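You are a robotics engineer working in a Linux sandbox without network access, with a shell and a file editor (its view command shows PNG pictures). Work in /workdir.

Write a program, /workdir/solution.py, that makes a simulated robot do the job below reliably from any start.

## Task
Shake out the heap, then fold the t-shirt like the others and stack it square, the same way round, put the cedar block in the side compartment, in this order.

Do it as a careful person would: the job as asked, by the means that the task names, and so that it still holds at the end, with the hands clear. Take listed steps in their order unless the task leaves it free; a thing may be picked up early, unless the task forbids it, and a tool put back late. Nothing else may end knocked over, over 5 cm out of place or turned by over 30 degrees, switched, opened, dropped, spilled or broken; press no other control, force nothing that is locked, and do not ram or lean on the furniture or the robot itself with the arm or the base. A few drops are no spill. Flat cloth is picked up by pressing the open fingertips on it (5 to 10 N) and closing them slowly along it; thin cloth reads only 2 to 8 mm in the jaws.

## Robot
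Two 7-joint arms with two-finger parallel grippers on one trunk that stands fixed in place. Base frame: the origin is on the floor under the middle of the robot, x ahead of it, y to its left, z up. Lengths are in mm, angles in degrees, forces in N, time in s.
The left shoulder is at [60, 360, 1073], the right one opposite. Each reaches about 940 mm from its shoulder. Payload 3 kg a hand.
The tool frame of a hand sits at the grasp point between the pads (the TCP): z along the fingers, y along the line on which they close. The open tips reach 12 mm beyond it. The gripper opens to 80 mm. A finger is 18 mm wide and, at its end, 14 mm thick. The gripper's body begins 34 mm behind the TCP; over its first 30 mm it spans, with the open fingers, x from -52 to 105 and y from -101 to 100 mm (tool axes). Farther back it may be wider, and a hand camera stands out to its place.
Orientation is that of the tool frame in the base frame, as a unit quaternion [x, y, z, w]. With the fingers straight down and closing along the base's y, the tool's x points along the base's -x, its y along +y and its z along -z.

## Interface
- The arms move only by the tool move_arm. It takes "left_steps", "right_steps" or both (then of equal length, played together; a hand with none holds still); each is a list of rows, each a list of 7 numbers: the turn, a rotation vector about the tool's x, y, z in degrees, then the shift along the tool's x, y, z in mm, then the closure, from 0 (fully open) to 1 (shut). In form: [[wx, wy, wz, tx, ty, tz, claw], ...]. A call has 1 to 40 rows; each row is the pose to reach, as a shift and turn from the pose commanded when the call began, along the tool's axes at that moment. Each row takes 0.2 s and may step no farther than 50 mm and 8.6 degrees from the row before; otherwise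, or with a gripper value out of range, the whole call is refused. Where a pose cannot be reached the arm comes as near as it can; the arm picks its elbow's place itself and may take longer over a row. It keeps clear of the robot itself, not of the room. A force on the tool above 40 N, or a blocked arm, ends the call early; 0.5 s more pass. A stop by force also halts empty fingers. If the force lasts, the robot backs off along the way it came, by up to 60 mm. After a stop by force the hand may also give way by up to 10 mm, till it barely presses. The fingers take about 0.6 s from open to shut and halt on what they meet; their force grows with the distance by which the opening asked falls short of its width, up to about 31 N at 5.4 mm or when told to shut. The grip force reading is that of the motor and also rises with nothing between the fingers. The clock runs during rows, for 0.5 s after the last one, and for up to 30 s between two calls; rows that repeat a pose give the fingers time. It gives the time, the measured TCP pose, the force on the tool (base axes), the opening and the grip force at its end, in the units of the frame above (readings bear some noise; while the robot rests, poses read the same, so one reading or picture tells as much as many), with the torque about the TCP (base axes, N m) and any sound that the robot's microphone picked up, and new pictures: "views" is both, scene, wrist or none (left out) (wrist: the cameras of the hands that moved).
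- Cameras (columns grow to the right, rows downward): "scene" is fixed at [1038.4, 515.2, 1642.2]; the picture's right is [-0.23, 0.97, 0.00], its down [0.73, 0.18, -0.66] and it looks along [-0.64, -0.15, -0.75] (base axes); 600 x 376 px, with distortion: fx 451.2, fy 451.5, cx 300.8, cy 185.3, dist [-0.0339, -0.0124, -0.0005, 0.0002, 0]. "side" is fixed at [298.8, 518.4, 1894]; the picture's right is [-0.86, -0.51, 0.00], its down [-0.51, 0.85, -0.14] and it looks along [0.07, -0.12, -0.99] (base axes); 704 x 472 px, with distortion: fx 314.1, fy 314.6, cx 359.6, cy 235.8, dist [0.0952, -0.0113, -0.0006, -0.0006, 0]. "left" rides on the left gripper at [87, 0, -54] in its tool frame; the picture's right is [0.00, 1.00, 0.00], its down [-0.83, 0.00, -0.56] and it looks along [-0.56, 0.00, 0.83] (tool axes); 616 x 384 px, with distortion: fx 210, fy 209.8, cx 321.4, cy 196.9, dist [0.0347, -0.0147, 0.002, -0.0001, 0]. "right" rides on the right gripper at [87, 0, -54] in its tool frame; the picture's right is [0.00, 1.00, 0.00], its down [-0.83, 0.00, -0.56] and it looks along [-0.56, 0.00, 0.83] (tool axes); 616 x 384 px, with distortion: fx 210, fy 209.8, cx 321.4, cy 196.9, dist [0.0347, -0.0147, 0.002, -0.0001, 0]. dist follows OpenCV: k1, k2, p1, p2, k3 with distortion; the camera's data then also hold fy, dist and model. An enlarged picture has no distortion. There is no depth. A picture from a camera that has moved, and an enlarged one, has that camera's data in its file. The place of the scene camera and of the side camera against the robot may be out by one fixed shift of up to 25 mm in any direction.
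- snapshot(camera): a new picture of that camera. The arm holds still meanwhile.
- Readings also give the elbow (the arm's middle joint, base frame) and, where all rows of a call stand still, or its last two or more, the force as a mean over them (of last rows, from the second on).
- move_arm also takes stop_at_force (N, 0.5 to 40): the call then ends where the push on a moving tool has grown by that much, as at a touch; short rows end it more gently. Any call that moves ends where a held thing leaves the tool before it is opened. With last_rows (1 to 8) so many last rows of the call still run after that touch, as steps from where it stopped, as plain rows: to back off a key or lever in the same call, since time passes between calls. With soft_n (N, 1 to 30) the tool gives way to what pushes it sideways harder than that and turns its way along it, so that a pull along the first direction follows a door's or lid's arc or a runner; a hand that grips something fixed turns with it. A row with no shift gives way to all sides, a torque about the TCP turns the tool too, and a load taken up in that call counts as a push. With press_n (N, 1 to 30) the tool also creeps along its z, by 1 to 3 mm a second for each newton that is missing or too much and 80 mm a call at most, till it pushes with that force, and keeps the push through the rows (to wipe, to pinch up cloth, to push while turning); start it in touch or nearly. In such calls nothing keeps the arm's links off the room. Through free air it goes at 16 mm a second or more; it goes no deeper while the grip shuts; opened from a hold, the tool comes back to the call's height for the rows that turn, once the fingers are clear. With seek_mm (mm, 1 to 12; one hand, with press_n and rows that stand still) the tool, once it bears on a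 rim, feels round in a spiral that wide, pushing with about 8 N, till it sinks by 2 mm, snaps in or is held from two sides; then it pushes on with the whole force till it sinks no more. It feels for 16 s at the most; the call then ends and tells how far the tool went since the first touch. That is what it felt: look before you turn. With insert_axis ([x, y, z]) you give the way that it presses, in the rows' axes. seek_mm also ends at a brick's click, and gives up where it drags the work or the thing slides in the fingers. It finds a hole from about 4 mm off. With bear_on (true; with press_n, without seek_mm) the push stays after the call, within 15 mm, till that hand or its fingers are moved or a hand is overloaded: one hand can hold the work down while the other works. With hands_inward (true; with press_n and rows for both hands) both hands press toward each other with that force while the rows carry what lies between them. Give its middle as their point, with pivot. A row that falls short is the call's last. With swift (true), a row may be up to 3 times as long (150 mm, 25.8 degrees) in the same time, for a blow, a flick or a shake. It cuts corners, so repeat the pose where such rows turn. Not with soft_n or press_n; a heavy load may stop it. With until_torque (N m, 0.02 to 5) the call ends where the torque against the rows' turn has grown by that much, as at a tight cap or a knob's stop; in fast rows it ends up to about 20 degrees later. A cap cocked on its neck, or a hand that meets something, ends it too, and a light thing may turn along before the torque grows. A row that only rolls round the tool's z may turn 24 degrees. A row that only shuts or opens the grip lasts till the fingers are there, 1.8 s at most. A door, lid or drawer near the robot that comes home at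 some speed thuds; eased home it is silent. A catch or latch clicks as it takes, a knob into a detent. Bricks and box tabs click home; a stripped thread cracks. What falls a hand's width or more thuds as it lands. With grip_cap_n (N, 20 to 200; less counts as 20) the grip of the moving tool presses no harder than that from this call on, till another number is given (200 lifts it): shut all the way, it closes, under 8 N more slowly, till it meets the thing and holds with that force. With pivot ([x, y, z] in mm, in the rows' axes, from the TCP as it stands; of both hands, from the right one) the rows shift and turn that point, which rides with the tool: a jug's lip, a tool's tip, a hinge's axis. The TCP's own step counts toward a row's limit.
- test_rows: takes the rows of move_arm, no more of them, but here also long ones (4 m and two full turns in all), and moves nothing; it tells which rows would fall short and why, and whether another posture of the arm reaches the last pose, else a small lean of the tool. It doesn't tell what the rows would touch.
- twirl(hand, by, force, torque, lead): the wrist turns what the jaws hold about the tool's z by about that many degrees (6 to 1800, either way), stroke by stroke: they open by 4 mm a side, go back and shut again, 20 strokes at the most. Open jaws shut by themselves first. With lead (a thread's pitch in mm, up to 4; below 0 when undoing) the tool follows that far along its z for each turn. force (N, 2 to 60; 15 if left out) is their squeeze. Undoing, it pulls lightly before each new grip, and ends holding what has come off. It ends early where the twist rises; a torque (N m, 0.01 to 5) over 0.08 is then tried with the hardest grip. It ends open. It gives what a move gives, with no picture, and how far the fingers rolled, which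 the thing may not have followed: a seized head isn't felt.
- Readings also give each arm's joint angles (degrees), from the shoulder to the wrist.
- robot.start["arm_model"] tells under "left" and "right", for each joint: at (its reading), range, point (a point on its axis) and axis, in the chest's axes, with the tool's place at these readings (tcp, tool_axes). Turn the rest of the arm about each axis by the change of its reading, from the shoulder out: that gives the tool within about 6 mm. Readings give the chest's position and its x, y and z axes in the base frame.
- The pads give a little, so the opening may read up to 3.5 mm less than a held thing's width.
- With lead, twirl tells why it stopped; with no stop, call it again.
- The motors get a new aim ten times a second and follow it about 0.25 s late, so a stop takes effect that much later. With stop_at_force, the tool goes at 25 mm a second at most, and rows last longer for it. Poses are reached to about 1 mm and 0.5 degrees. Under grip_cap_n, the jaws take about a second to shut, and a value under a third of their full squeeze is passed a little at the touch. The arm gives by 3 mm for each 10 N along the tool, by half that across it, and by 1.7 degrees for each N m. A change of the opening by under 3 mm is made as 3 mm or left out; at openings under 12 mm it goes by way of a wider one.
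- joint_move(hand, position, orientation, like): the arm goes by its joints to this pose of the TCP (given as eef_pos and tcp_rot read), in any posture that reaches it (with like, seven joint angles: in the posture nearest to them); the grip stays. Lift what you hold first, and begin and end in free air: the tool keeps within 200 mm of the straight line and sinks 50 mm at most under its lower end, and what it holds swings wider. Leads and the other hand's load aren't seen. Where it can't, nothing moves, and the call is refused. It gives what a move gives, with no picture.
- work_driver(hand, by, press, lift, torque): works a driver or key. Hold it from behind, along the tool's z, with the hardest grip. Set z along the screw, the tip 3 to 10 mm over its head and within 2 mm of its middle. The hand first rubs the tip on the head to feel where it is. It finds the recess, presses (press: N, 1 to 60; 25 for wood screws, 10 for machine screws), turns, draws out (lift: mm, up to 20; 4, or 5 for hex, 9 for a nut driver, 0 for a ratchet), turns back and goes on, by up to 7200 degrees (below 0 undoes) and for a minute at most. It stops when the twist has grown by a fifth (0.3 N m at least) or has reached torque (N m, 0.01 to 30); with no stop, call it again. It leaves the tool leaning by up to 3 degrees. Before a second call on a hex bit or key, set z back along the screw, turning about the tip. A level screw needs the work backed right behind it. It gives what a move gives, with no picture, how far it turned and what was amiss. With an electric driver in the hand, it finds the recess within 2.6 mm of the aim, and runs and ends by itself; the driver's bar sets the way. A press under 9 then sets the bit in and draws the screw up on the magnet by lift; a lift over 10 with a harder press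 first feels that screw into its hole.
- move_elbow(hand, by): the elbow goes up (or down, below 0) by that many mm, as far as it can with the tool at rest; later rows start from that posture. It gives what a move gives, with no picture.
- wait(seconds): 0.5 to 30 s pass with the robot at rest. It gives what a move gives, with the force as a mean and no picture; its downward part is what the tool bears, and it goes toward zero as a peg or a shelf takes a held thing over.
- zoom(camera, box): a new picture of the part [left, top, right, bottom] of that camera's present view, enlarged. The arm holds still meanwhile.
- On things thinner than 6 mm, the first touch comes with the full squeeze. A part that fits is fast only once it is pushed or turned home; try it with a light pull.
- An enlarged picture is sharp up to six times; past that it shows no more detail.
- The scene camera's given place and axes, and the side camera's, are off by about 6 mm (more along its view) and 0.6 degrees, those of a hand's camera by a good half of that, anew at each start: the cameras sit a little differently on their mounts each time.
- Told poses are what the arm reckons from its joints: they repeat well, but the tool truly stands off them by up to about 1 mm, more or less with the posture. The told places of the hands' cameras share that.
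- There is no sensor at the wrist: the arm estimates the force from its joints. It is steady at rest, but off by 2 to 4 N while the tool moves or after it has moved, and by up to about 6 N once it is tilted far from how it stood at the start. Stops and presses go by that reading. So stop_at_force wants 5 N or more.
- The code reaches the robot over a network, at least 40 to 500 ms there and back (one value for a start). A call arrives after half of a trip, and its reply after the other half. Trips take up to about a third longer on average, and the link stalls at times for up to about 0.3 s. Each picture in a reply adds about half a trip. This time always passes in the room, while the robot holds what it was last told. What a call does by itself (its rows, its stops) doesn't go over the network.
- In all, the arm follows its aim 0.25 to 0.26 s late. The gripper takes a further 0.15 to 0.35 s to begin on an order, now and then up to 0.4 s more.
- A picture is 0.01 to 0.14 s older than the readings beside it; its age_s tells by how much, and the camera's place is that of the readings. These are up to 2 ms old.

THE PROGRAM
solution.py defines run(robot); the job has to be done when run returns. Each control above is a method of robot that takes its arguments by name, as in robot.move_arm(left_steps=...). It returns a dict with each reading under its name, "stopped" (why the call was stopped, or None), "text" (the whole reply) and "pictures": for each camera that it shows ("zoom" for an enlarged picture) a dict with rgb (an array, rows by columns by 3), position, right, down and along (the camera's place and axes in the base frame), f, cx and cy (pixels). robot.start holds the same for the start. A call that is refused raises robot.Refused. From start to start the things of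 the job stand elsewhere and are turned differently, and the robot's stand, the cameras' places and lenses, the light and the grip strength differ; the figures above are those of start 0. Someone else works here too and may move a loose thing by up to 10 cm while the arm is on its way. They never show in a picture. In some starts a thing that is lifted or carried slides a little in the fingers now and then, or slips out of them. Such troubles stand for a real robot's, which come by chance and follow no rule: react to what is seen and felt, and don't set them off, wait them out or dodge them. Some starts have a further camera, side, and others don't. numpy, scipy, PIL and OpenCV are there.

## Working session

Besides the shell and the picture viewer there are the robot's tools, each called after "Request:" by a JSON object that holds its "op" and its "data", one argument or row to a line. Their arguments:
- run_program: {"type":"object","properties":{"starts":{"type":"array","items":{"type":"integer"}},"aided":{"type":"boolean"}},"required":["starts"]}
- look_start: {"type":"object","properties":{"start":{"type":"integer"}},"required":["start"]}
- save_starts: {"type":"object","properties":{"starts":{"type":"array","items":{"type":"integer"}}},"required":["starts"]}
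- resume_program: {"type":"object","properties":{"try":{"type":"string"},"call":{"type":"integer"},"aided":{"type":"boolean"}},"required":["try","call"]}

Start 0 reads:
time: 0.0
left_eef_pos: [350.7, 515.7, 1143.8]
left_tcp_rot: [-0.001, 1.0, 0.0, 0.001]
left_ft_force: [0.0, 0.0, 0.0]
left_moment: [0.0, 0.0, 0.0]
left_opening: 80.1
left_grip_force: 0.0
left_joint angles: [-24.7, -42.2, -2.8, 146.0, -1.9, 76.1, -26.2]
left_elbow: [-79.0, 299.9, 1362.1]
right_eef_pos: [552.3, 17.8, 1140.9]
right_tcp_rot: [0.0, 1.0, 0.0, 0.0]
right_ft_force: [0.0, 0.0, 0.0]
right_moment: [0.0, 0.0, 0.0]
right_opening: 80.1
right_grip_force: 0.2
right_joint angles: [33.7, 10.9, 4.2, 94.2, -0.8, 75.0, 38.0]
right_elbow: [173.1, -276.9, 1368.1]
chest position: [-0.0, 0.0, 1073.1]
chest axes: [[1.0, 0.0, 0.0], [0.0, 1.0, 0.0], [0.0, 0.0, 1.0]]
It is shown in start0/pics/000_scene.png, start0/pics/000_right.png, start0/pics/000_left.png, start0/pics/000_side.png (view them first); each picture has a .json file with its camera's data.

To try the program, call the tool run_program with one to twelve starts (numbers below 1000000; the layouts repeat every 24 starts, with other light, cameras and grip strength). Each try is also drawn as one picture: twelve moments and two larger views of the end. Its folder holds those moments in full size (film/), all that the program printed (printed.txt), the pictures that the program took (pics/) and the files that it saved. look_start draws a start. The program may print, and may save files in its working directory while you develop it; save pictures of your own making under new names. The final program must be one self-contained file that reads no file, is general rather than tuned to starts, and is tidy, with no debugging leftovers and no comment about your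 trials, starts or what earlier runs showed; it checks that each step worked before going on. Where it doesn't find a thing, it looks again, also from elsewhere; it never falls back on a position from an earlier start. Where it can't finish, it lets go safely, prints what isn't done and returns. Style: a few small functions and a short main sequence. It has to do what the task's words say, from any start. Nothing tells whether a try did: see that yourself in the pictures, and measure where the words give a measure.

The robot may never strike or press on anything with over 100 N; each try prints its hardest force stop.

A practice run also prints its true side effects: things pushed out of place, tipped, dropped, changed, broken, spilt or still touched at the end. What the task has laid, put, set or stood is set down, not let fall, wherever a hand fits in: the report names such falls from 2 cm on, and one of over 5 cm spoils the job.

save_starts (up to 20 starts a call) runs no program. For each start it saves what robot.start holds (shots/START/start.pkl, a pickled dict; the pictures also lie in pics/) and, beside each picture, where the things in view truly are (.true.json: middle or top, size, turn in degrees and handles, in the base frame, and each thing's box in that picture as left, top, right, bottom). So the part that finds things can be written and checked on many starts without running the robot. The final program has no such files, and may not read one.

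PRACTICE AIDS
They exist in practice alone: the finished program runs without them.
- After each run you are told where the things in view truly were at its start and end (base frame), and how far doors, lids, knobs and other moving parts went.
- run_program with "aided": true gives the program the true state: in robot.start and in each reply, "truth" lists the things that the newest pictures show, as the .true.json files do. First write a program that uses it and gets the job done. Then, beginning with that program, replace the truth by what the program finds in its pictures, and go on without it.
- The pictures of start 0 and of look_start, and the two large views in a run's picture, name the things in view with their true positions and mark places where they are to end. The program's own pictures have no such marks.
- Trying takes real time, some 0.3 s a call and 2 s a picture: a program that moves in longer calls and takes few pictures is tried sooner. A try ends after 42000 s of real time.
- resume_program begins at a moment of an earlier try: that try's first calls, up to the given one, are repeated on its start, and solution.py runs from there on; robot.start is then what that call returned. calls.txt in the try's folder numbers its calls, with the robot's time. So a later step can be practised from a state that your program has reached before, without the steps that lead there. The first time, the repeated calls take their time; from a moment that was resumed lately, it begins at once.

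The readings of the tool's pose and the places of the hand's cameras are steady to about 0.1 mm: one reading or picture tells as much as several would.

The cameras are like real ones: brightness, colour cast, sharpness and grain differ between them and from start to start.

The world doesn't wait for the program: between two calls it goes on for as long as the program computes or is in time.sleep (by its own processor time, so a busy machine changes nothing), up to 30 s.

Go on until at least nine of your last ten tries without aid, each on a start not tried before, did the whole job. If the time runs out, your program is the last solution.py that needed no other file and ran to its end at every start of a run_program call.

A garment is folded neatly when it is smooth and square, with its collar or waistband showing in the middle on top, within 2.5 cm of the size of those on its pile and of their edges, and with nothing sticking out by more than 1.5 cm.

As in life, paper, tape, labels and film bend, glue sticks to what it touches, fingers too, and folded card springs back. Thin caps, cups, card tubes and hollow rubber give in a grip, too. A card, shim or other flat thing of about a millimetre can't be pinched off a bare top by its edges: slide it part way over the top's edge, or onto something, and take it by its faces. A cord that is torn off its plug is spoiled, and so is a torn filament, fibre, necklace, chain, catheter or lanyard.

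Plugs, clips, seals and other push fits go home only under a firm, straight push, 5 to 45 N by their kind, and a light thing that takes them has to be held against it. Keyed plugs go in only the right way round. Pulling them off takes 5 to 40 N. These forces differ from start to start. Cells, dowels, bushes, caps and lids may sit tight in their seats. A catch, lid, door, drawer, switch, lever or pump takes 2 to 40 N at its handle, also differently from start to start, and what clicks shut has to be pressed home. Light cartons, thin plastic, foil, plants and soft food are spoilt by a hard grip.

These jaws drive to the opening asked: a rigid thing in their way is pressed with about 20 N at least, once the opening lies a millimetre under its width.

```bash
cd /workdir; ls -laR . | head -50; cat start0/pics/*.json; nproc; free -g; python3 -c "import numpy, scipy, cv2, PIL; print(numpy.__version__, scipy.__version__, cv2.__version__, PIL.__version__)"; pip list 2>/dev/null
```

```text
.:
total 16
drwxr-xr-x  4 agent agent 4096 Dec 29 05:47 .
drwxr-xr-x 22 root  root  4096 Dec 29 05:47 ..
drwxr-xr-x  2 agent agent 4096 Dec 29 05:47 pics
drwxr-xr-x  3 agent agent 4096 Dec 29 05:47 start0

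./pics:
total 8
drwxr-xr-x 2 agent agent 4096 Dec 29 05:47 .
drwxr-xr-x 4 agent agent 4096 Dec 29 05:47 ..

./start0:
total 12
drwxr-xr-x 3 agent agent 4096 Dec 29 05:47 .
drwxr-xr-x 4 agent agent 4096 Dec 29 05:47 ..
drwxr-xr-x 2 agent agent 4096 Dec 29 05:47 pics

./start0/pics:
total 1540
drwxr-xr-x 2 agent agent   4096 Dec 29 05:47 .
drwxr-xr-x 3 agent agent   4096 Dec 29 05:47 ..
-rw-r--r-- 1 agent agent    272 Jan  1  1970 000_left.json
-rw-r--r-- 1 agent agent 313776 Jan  1  1970 000_left.png
-rw-r--r-- 1 agent agent    269 Jan  1  1970 000_right.json
-rw-r--r-- 1 agent agent 388658 Jan  1  1970 000_right.png
-rw-r--r-- 1 agent agent    275 Jan  1  1970 000_scene.json
-rw-r--r-- 1 agent agent 346366 Jan  1  1970 000_scene.png
-rw-r--r-- 1 agent agent    275 Jan  1  1970 000_side.json
-rw-r--r-- 1 agent agent 499021 Jan  1  1970 000_side.png
{"position": [263.3, 515.3, 1197.0], "right": [-0.0019, 1.0, -0.002], "down": [0.8267, 0.0026, 0.5625], "along": [0.5625, -0.0007, -0.8267], "f": 210.0, "cx": 321.4, "cy": 196.9, "fy": 209.8, "dist": [0.0347, -0.0147, 0.002, -0.0001, 0], "model": "radial", "age_s": 0.026}{"position": [465.4, 17.7, 1193.9], "right": [-0.001, 1.0, -0.0022], "down": [0.8271, 0.0021, 0.562], "along": [0.562, -0.0013, -0.8271], "f": 210.0, "cx": 321.4, "cy": 196.9, "fy": 209.8, "dist": [0.0347, -0.0147, 0.002, -0.0001, 0], "model": "radial", "age_s": 0.037}{"position": [1038.4, 515.2, 1642.2], "right": [-0.235, 0.972, 0.0], "down": [0.7315, 0.1769, -0.6585], "along": [-0.6401, -0.1548, -0.7525], "f": 451.2, "cx": 300.8, "cy": 185.3, "fy": 451.5, "dist": [-0.0339, -0.0124, -0.0005, 0.0002, 0], "model": "radial", "age_s": 0.024}{"position": [298.8, 518.4, 1894.0], "right": [-0.8579, -0.5138, 0.0], "down": [-0.5087, 0.8493, -0.1408], "along": [0.0724,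 -0.1208, -0.99], "f": 314.1, "cx": 359.6, "cy": 235.8, "fy": 314.6, "dist": [0.0952, -0.0113, -0.0006, -0.0006, 0], "model": "radial", "age_s": 0.038}2
               total        used        free      shared  buff/cache   available
Mem:               3           0           3           0           0           3
Swap:              0           0           0
2.3.5 1.16.1 4.12.0 12.3.0
```

View /workdir/start0/pics/000_scene.png

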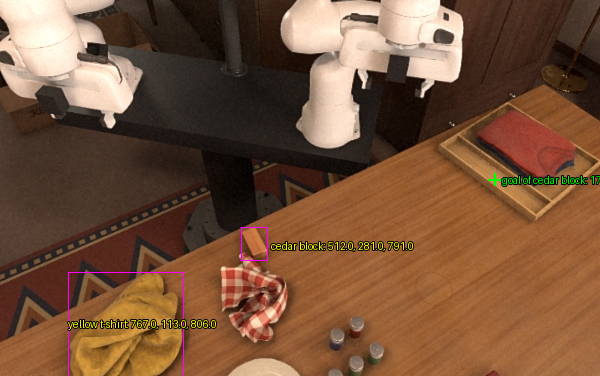

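View /workdir/start0/pics/000_side.png

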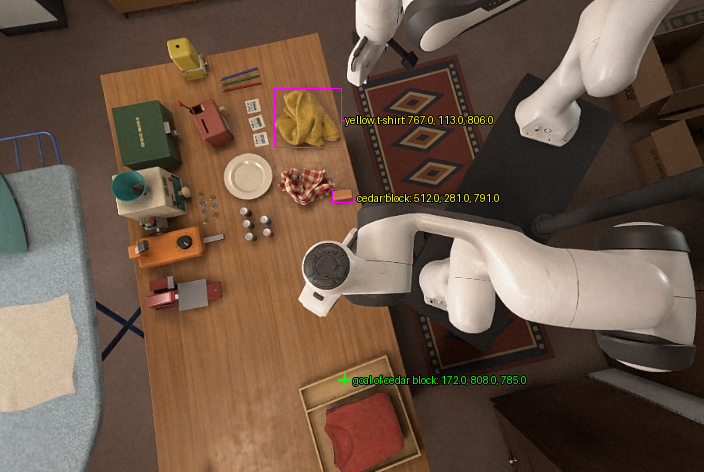

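View /workdir/start0/pics/000_left.png

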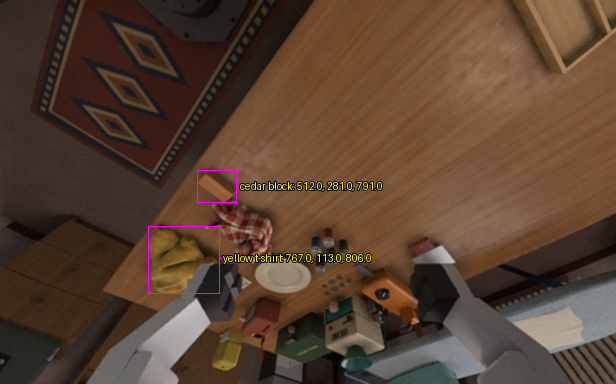

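View /workdir/start0/pics/000_right.png

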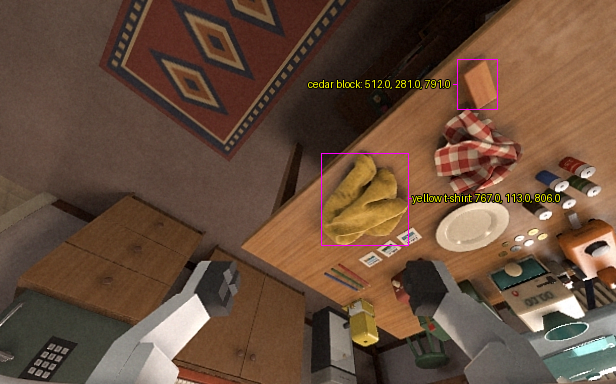

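Request:
{"op": "save_starts", "data": {
  "starts": [0,1,2,3,4,5,6,7,8,9,10,11,12,13,14,15,16,17,18,19]
}}

```text
shots/0: start.pkl, pics/000_scene.true.json, pics/000_right.true.json, pics/000_left.true.json, pics/000_side.true.json
shots/1: start.pkl, pics/000_scene.true.json, pics/000_right.true.json, pics/000_left.true.json, pics/000_side.true.json
shots/2: start.pkl, pics/000_scene.true.json, pics/000_right.true.json, pics/000_left.true.json, pics/000_side.true.json
shots/3: start.pkl, pics/000_scene.true.json, pics/000_right.true.json, pics/000_left.true.json, pics/000_side.true.json
shots/4: start.pkl, pics/000_scene.true.json, pics/000_right.true.json, pics/000_left.true.json, pics/000_side.true.json
shots/5: start.pkl, pics/000_scene.true.json, pics/000_right.true.json, pics/000_left.true.json, pics/000_side.true.json
shots/6: start.pkl, pics/000_scene.true.json, pics/000_right.true.json, pics/000_left.true.json, pics/000_side.true.json
shots/7: start.pkl, pics/000_scene.true.json, pics/000_right.true.json, pics/000_left.true.json, pics/000_side.true.json
shots/8: start.pkl, pics/000_scene.true.json, pics/000_right.true.json, pics/000_left.true.json, pics/000_side.true.json
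shots/9: start.pkl, pics/000_scene.true.json, pics/000_right.true.json, pics/000_left.true.json, pics/000_side.true.json
shots/10: start.pkl, pics/000_scene.true.json, pics/000_right.true.json, pics/000_left.true.json, pics/000_side.true.json
shots/11: start.pkl, pics/000_scene.true.json, pics/000_right.true.json, pics/000_left.true.json, pics/000_side.true.json
shots/12: start.pkl, pics/000_scene.true.json, pics/000_right.true.json, pics/000_left.true.json, pics/000_side.true.json
shots/13: start.pkl, pics/000_scene.true.json, pics/000_right.true.json, pics/000_left.true.json, pics/000_side.true.json
shots/14: start.pkl, pics/000_scene.true.json, pics/000_right.true.json, pics/000_left.true.json, pics/000_side.true.json
shots/15: start.pkl, pics/000_scene.true.json, pics/000_right.true.json, pics/000_left.true.json, pics/000_side.true.json
shots/16: start.pkl, pics/000_scene.true.json, pics/000_right.true.json, pics/000_left.true.json, pics/000_side.true.json
shots/17: start.pkl, pics/000_scene.true.json, pics/000_right.true.json, pics/000_left.true.json, pics/000_side.true.json
shots/18: start.pkl, pics/000_scene.true.json, pics/000_right.true.json, pics/000_left.true.json, pics/000_side.true.json
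shots/19: start.pkl, pics/000_scene.true.json, pics/000_right.true.json, pics/000_left.true.json, pics/000_side.true.json
```

Request:
{"op": "save_starts", "data": {
  "starts": [20,21,22,23]
}}

```text
shots/20: start.pkl, pics/000_scene.true.json, pics/000_right.true.json, pics/000_left.true.json, pics/000_side.true.json
shots/21: start.pkl, pics/000_scene.true.json, pics/000_right.true.json, pics/000_left.true.json, pics/000_side.true.json
shots/22: start.pkl, pics/000_scene.true.json, pics/000_right.true.json, pics/000_left.true.json, pics/000_side.true.json
shots/23: start.pkl, pics/000_scene.true.json, pics/000_right.true.json, pics/000_left.true.json, pics/000_side.true.json
```

```bash
cd /workdir; cat shots/0/pics/000_side.true.json; echo; cat shots/1/pics/000_scene.true.json; echo; python3 -c "
import pickle
s=pickle.load(open('shots/0/start.pkl','rb'))
for k,v in s.items():
    if k=='pictures':
        for c,p in v.items(): print(c,{a:(b.shape if hasattr(b,'shape') else b) for a,b in p.items()})
    else: print(k,repr(v))
"
```

```text
{"time_s": 0.0, "things": [{"name": "yellow t-shirt", "centre": [767.0, 113.0, 806.0], "corners": [[634.0, 92.0, 787.0], [831.0, 18.0, 788.0], [865.0, 177.0, 785.0], [745.0, 211.0, 811.0]], "top_z": 853.0, "own_corners": [[751.0, 103.0, 781.0], [817.0, 93.0, 781.0], [859.0, 88.0, 785.0], [668.0, 107.0, 781.0]], "lies_open": 0.24, "neck": [857.0, 41.0, 781.0], "box": [274, 88, 341, 147]}, {"name": "cedar block", "centre": [512.0, 281.0, 791.0], "size": [34.0, 70.0, 22.0], "yaw": -50.0, "tilt": 0, "foot_top_z": [780.0, 802.0], "box": [332, 189, 353, 202]}, {"name": "side compartment", "top": [172.0, 808.0, 785.0], "size": [60.0, 284.0], "yaw": -39.0}]}
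{"time_s": 0.0, "things": [{"name": "yellow t-shirt", "centre": [552.0, -377.0, 806.0], "corners": [[460.0, -279.0, 787.0], [510.0, -484.0, 788.0], [661.0, -421.0, 785.0], [620.0, -304.0, 811.0]], "top_z": 853.0, "own_corners": [[535.0, -369.0, 781.0], [564.0, -429.0, 781.0], [584.0, -467.0, 785.0], [492.0, -299.0, 781.0]], "lies_open": 0.24, "neck": [544.0, -492.0, 781.0], "box": [95, 278, 232, 382]}, {"name": "cedar block", "centre": [477.0, -95.0, 791.0], "size": [34.0, 70.0, 22.0], "yaw": -85.0, "tilt": 0, "foot_top_z": [780.0, 802.0], "box": [248, 222, 283, 251]}, {"name": "side compartment", "top": [649.0, 459.0, 785.0], "size": [60.0, 284.0], "yaw": -78.0}, {"name": "photo slide", "centre": [700.0, -390.0, 781.0], "size": [50.0, 50.0, 3.0], "yaw": -91.0, "tilt": 0, "foot_top_z": [780.0, 783.0]}, {"name": "checked napkin", "centre": [585.0, -168.0, 803.0], "corners": [[478.0, -144.0, 803.0], [499.0, -206.0, 826.0], [675.0, -199.0, 807.0], [615.0, -121.0, 798.0]], "top_z": 839.0, "own_corners": [[675.0, -199.0, 807.0], [604.0, -238.0, 796.0], [573.0, -245.0, 794.0], [514.0, -127.0, 780.0]], "lies_open": 0.25, "box": [229, 244, 307, 323]}, {"name": "photo slide", "centre": [700.0, -455.0, 781.0], "size": [50.0, 50.0, 3.0], "yaw": -84.0, "tilt": 0, "foot_top_z": [780.0, 783.0]}, {"name": "battery", "centre": [740.0, -40.0, 805.0], "size": [26.0, 26.0, 50.0], "yaw": -48.0, "tilt": 0, "foot_top_z": [780.0, 830.0], "box": [379, 270, 396, 298]}, {"name": "photo slide", "centre": [700.0, -520.0, 781.0], "size": [50.0, 50.0, 3.0], "yaw": -90.0, "tilt": 0, "foot_top_z": [780.0, 783.0]}, {"name": "battery", "centre": [740.0, -85.0, 805.0], "size": [26.0, 26.0, 50.0], "yaw": 161.0, "tilt": 0, "foot_top_z": [780.0, 830.0], "box": [364, 283, 381, 313]}, {"name": "coin saucer", "centre":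 [770.0, -260.0, 789.0], "size": [170.0, 170.0, 18.0], "yaw": 90.0, "tilt": 0, "foot_top_z": [780.0, 798.0], "box": [262, 332, 375, 382]}, {"name": "viewer switch", "centre": [800.0, -512.0, 816.0], "handles": [[797.0, -512.0, 816.0]], "moves": "turns", "axis": [0.98, 0.19, 0.0], "pivot": [809.0, -510.0, 816.0], "now": 0.0, "shut_open": [0.0, 60.0]}, {"name": "rechargeable battery", "centre": [800.0, -40.0, 805.0], "size": [26.0, 26.0, 50.0], "yaw": -71.0, "tilt": 0, "foot_top_z": [780.0, 830.0], "box": [408, 287, 426, 317]}, {"name": "blunt pencil", "centre": [725.0, -600.0, 783.0], "size": [8.0, 7.0, 150.0], "yaw": -90.0, "tilt": 90, "foot_top_z": [780.0, 787.0]}, {"name": "slide viewer", "centre": [843.0, -463.0, 827.0], "size": [128.0, 85.0, 94.0], "yaw": -79.0, "tilt": 0, "foot_top_z": [780.0, 873.0]}, {"name": "rechargeable battery", "centre": [800.0, -85.0, 805.0], "size": [26.0, 26.0, 50.0], "yaw": -180.0, "tilt": 0, "foot_top_z": [780.0, 830.0], "box": [393, 302, 411, 332]}, {"name": "blunt pencil", "centre": [725.0, -626.0, 783.0], "size": [8.0, 7.0, 150.0], "yaw": -87.0, "tilt": 90, "foot_top_z": [780.0, 787.0]}]}
stopped None
text 'time: 0.0\nleft_eef_pos: [350.7, 515.7, 1143.8]\nleft_tcp_rot: [-0.001, 1.0, 0.0, 0.001]\nleft_ft_force: [0.0, 0.0, 0.0]\nleft_moment: [0.0, 0.0, 0.0]\nleft_opening: 80.1\nleft_grip_force: 0.0\nleft_joint angles: [-24.7, -42.2, -2.8, 146.0, -1.9, 76.1, -26.2]\nleft_elbow: [-79.0, 299.9, 1362.1]\nright_eef_pos: [552.3, 17.8, 1140.9]\nright_tcp_rot: [0.0, 1.0, 0.0, 0.0]\nright_ft_force: [0.0, 0.0, 0.0]\nright_moment: [0.0, 0.0, 0.0]\nright_opening: 80.1\nright_grip_force: 0.2\nright_joint angles: [33.7, 10.9, 4.2, 94.2, -0.8, 75.0, 38.0]\nright_elbow: [173.1, -276.9, 1368.1]\nchest position: [-0.0, 0.0, 1073.1]\nchest axes: [[1.0, 0.0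, 0.0], [0.0, 1.0, 0.0], [0.0, 0.0, 1.0]]'
time 0.0
left_eef_pos [350.7, 515.7, 1143.8]
left_tcp_rot [-0.001, 1.0, 0.0, 0.001]
left_ft_force [0.0, 0.0, 0.0]
left_moment [0.0, 0.0, 0.0]
left_opening 80.1
left_grip_force 0.0
left_joint angles [-24.7, -42.2, -2.8, 146.0, -1.9, 76.1, -26.2]
left_elbow [-79.0, 299.9, 1362.1]
right_eef_pos [552.3, 17.8, 1140.9]
right_tcp_rot [0.0, 1.0, 0.0, 0.0]
right_ft_force [0.0, 0.0, 0.0]
right_moment [0.0, 0.0, 0.0]
right_opening 80.1
right_grip_force 0.2
right_joint angles [33.7, 10.9, 4.2, 94.2, -0.8, 75.0, 38.0]
right_elbow [173.1, -276.9, 1368.1]
chest position [-0.0, 0.0, 1073.1]
chest axes [[1.0, 0.0, 0.0], [0.0, 1.0, 0.0], [0.0, 0.0, 1.0]]
scene {'position': (3,), 'right': (3,), 'down': (3,), 'along': (3,), 'f': 451.2, 'cx': 300.8, 'cy': 185.3, 'fy': 451.5, 'dist': (5,), 'model': 'radial', 'age_s': 0.024, 'rgb': (376, 600, 3)}
right {'position': (3,), 'right': (3,), 'down': (3,), 'along': (3,), 'f': 210.0, 'cx': 321.4, 'cy': 196.9, 'fy': 209.8, 'dist': (5,), 'model': 'radial', 'age_s': 0.037, 'rgb': (384, 616, 3)}
left {'position': (3,), 'right': (3,), 'down': (3,), 'along': (3,), 'f': 210.0, 'cx': 321.4, 'cy': 196.9, 'fy': 209.8, 'dist': (5,), 'model': 'radial', 'age_s': 0.026, 'rgb': (384, 616, 3)}
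side {'position': (3,), 'right': (3,), 'down': (3,), 'along': (3,), 'f': 314.1, 'cx': 359.6, 'cy': 235.8, 'fy': 314.6, 'dist': (5,), 'model': 'radial', 'age_s': 0.038, 'rgb': (472, 704, 3)}
arm_model {'left': {'at': [-24.69, -42.2, -2.77, 146.0, -1.87, 76.14, -26.2], 'range': [[-164.0, 164.0], [-99.0, 99.0], [-164.0, 164.0], [6.0, 174.0], [-164.0, 164.0], [-33.0, 179.0], [-209.0, 119.0]], 'point': [[60.0, 360.0, 0.0], [60.0, 360.0, 0.0], [-132.9, 271.3, 234.1], [-79.1, 300.5, 289.4], [271.7, 476.8, 277.8], [271.7, 476.8, 277.8], [350.7, 515.7, 170.8]], 'axis': [[0.0, 0.0, -1.0], [-0.4177, 0.9086, 0.0], [0.6103, 0.2806, -0.7408], [-0.4498, 0.8926, -0.0325], [-0.8706, -0.43, 0.239], [-0.443, 0.8965, -0.0008], [-0.0009, 0.0004, 1.0]], 'slides': [False, False, False, False, False, False, False], 'tcp': [350.8, 515.7, 70.8], 'tool_axes': [[-1.0, -0.0017, -0.0009], [-0.0017, 1.0, -0.0004], [0.0009, -0.0004, -1.0]]}, 'right': {'at': [33.66, 10.87, 4.25, 94.2, -0.85, 74.96, 38.0], 'range': [[-164.0, 164.0], [-99.0, 99.0], [-164.0, 164.0], [6.0, 174.0], [-164.0, 164.0], [-33.0, 179.0], [-209.0, 119.0]], 'point': [[60.0, -360.0, 0.0], [60.0, -360.0, 0.0], [109.6, -327.0, 310.3], [173.5, -277.1, 294.8], [483.1, -36.3, 274.8], [483.1, -36.3, 274.8], [552.4, 17.9, 167.9]], 'axis': [[0.0, 0.0, 1.0], [-0.5542, 0.8324, 0.0], [0.1569, 0.1045, 0.9821], [-0.6133, 0.7898, 0.014], [0.7605, 0.5952, -0.2595], [-0.6164, 0.7875, -0.0003], [0.0002, -0.0002, -1.0]], 'slides': [False, False, False, False, False, False, False], 'tcp': [552.4, 17.9, 67.8], 'tool_axes': [[-1.0, -0.0009, -0.0002], [-0.0009, 1.0, -0.0002], [0.0002, -0.0002, -1.0]]}}
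```

```bash
cd /workdir; mkdir -p tmp; python3 -c "
import pickle, numpy as np, cv2
for cam in ['scene','side']:
  for g in range(2):
    ims=[]
    for i in range(g*12,g*12+12):
        s=pickle.load(open(f'shots/{i}/start.pkl','rb'))
        p=s['pictures'].get(cam)
        im=cv2.resize(p['rgb'],(600,390),interpolation=cv2.INTER_AREA) if p else np.zeros((390,600,3),np.uint8)
        im=im.copy(); cv2.putText(im,str(i),(5,25),0,1,(0,255,0),2)
        ims.append(im)
    M=np.vstack([np.hstack(ims[r*3:r*3+3]) for r in range(4)])
    cv2.imwrite(f'tmp/{cam}{g}.png',M[:,:,::-1])
for i in range(24):
    s=pickle.load(open(f'shots/{i}/start.pkl','rb'))
    print(i,s['left_eef_pos'],s['right_eef_pos'],s['chest position'] if 'chest position' in s else None,{c:(p['rgb'].shape,np.round(p['position']).tolist(),round(p['f'])) for c,p in s['pictures'].items() if c in ('scene','side')})
"
```

```text
0 [350.7, 515.7, 1143.8] [552.3, 17.8, 1140.9] [-0.0, 0.0, 1073.1] {'scene': ((376, 600, 3), [1038.0, 515.0, 1642.0], 451), 'side': ((472, 704, 3), [299.0, 518.0, 1894.0], 314)}
1 [482.2, 53.5, 1041.4] [512.6, -374.1, 1056.2] [-0.0, -0.0, 1073.1] {'scene': ((376, 600, 3), [1024.0, -553.0, 1438.0], 458), 'side': ((472, 704, 3), [771.0, -230.0, 2183.0], 620)}
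2 [576.0, 102.1, 1072.9] [453.4, -249.0, 1129.1] [-0.1, 0.1, 1072.9] {'scene': ((376, 600, 3), [1514.0, 134.0, 1421.0], 416), 'side': ((472, 704, 3), [885.0, 98.0, 1897.0], 473)}
3 [410.0, 483.4, 1109.9] [406.0, 58.7, 1102.9] [-0.2, -0.1, 1073.0] {'scene': ((376, 600, 3), [957.0, 1050.0, 1954.0], 495), 'side': ((472, 704, 3), [344.0, 329.0, 1897.0], 485)}
4 [573.8, 105.7, 1096.8] [509.3, -394.6, 1073.0] [0.1, 0.0, 1073.1] {'scene': ((376, 600, 3), [782.0, 598.0, 1723.0], 305), 'side': ((472, 704, 3), [584.0, 22.0, 1922.0], 466)}
5 [618.6, 199.5, 1107.4] [518.6, -225.0, 1120.8] [0.1, -0.1, 1073.1] {'scene': ((376, 600, 3), [1356.0, 138.0, 1590.0], 416), 'side': ((472, 704, 3), [864.0, -4.0, 1877.0], 492)}
6 [629.8, 155.0, 1042.2] [482.9, -294.0, 1034.6] [0.1, 0.0, 1072.8] {'scene': ((376, 600, 3), [1405.0, 473.0, 1805.0], 495), 'side': ((472, 704, 3), [600.0, 112.0, 1904.0], 481)}
7 [408.3, 45.1, 1093.9] [457.8, -386.9, 1088.2] [-0.0, 0.1, 1072.9] {'scene': ((376, 600, 3), [1405.0, 22.0, 1500.0], 425), 'side': ((472, 704, 3), [718.0, 197.0, 1881.0], 383)}
8 [389.2, 377.4, 1116.0] [522.7, 9.6, 1060.4] [-0.1, -0.0, 1073.0] {'scene': ((376, 600, 3), [1155.0, -72.0, 1580.0], 421), 'side': ((472, 704, 3), [696.0, 394.0, 2268.0], 551)}
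9 [623.8, 215.7, 1118.4] [611.7, -287.5, 1050.5] [-0.0, 0.1, 1072.9] {'scene': ((376, 600, 3), [1160.0, -440.0, 1540.0], 450), 'side': ((472, 704, 3), [795.0, -122.0, 1873.0], 367)}
10 [480.0, 71.7, 1043.4] [449.9, -263.3, 1101.4] [0.0, -0.2, 1073.1] {'scene': ((376, 600, 3), [1076.0, -681.0, 1413.0], 433), 'side': ((472, 704, 3), [422.0, -228.0, 1845.0], 388)}
11 [405.3, -65.3, 1084.8] [432.5, -511.0, 1050.9] [0.1, 0.0, 1073.0] {'scene': ((376, 600, 3), [1113.0, -740.0, 1597.0], 417), 'side': ((472, 704, 3), [870.0, -157.0, 1909.0], 440)}
12 [549.1, -13.3, 1114.9] [379.3, -463.1, 1100.8] [-0.0, -0.1, 1073.0] {'scene': ((376, 600, 3), [1023.0, -931.0, 1441.0], 410), 'side': ((472, 704, 3), [862.0, -330.0, 1902.0], 483)}
13 [484.4, 403.0, 1108.3] [484.9, -24.1, 1068.9] [-0.2, -0.1, 1072.9] {'scene': ((376, 600, 3), [1231.0, 289.0, 1656.0], 426), 'side': ((472, 704, 3), [661.0, 181.0, 2312.0], 620)}
14 [585.5, 190.8, 1042.5] [556.2, -407.0, 1095.8] [0.0, 0.1, 1073.1] {'scene': ((376, 600, 3), [972.0, -350.0, 1707.0], 389), 'side': ((472, 704, 3), [527.0, 194.0, 1885.0], 311)}
15 [606.0, 105.4, 1057.0] [496.5, -488.0, 1136.4] [0.1, 0.0, 1073.0] {'scene': ((376, 600, 3), [1679.0, 208.0, 1610.0], 495), 'side': ((472, 704, 3), [487.0, -35.0, 1909.0], 506)}
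16 [523.2, 146.1, 1133.2] [529.3, -331.2, 1101.6] [-0.0, 0.0, 1072.9] {'scene': ((376, 600, 3), [757.0, -694.0, 1576.0], 339), 'side': ((472, 704, 3), [602.0, -105.0, 1917.0], 339)}
17 [653.9, 209.9, 1140.7] [621.5, -253.9, 1110.0] [-0.1, -0.1, 1073.0] {'scene': ((376, 600, 3), [1268.0, -324.0, 1506.0], 450), 'side': ((472, 704, 3), [682.0, 229.0, 1907.0], 368)}
18 [639.1, 249.9, 1064.5] [583.1, -305.4, 1082.7] [0.1, -0.1, 1073.0] {'scene': ((376, 600, 3), [1154.0, -260.0, 1682.0], 454), 'side': ((472, 704, 3), [743.0, 189.0, 1906.0], 467)}
19 [562.7, 133.7, 1055.1] [475.7, -269.9, 1084.9] [-0.1, -0.0, 1073.1] {'scene': ((376, 600, 3), [1273.0, -382.0, 1880.0], 495), 'side': ((472, 704, 3), [420.0, -217.0, 2227.0], 484)}
20 [530.3, 2.0, 1066.3] [403.3, -341.1, 1114.9] [0.0, -0.0, 1073.0] {'scene': ((376, 600, 3), [947.0, 684.0, 1403.0], 349), 'side': ((472, 704, 3), [968.0, 59.0, 2179.0], 620)}
21 [469.3, 364.0, 1114.5] [408.2, -49.9, 1053.4] [0.0, -0.0, 1073.0] {'scene': ((376, 600, 3), [873.0, -137.0, 1764.0], 436), 'side': ((472, 704, 3), [849.0, 490.0, 1882.0], 505)}
22 [615.4, 11.6, 1112.1] [453.3, -405.9, 1074.5] [0.1, 0.0, 1073.1] {'scene': ((376, 600, 3), [1121.0, -722.0, 1500.0], 425), 'side': ((472, 704, 3), [959.0, 114.0, 1861.0], 432)}
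23 [573.1, 142.8, 1073.7] [494.2, -245.6, 1061.1] [0.1, 0.0, 1073.0] {'scene': ((376, 600, 3), [1288.0, -8.0, 1670.0], 408), 'side': ((472, 704, 3), [640.0, -125.0, 1890.0], 317)}
```

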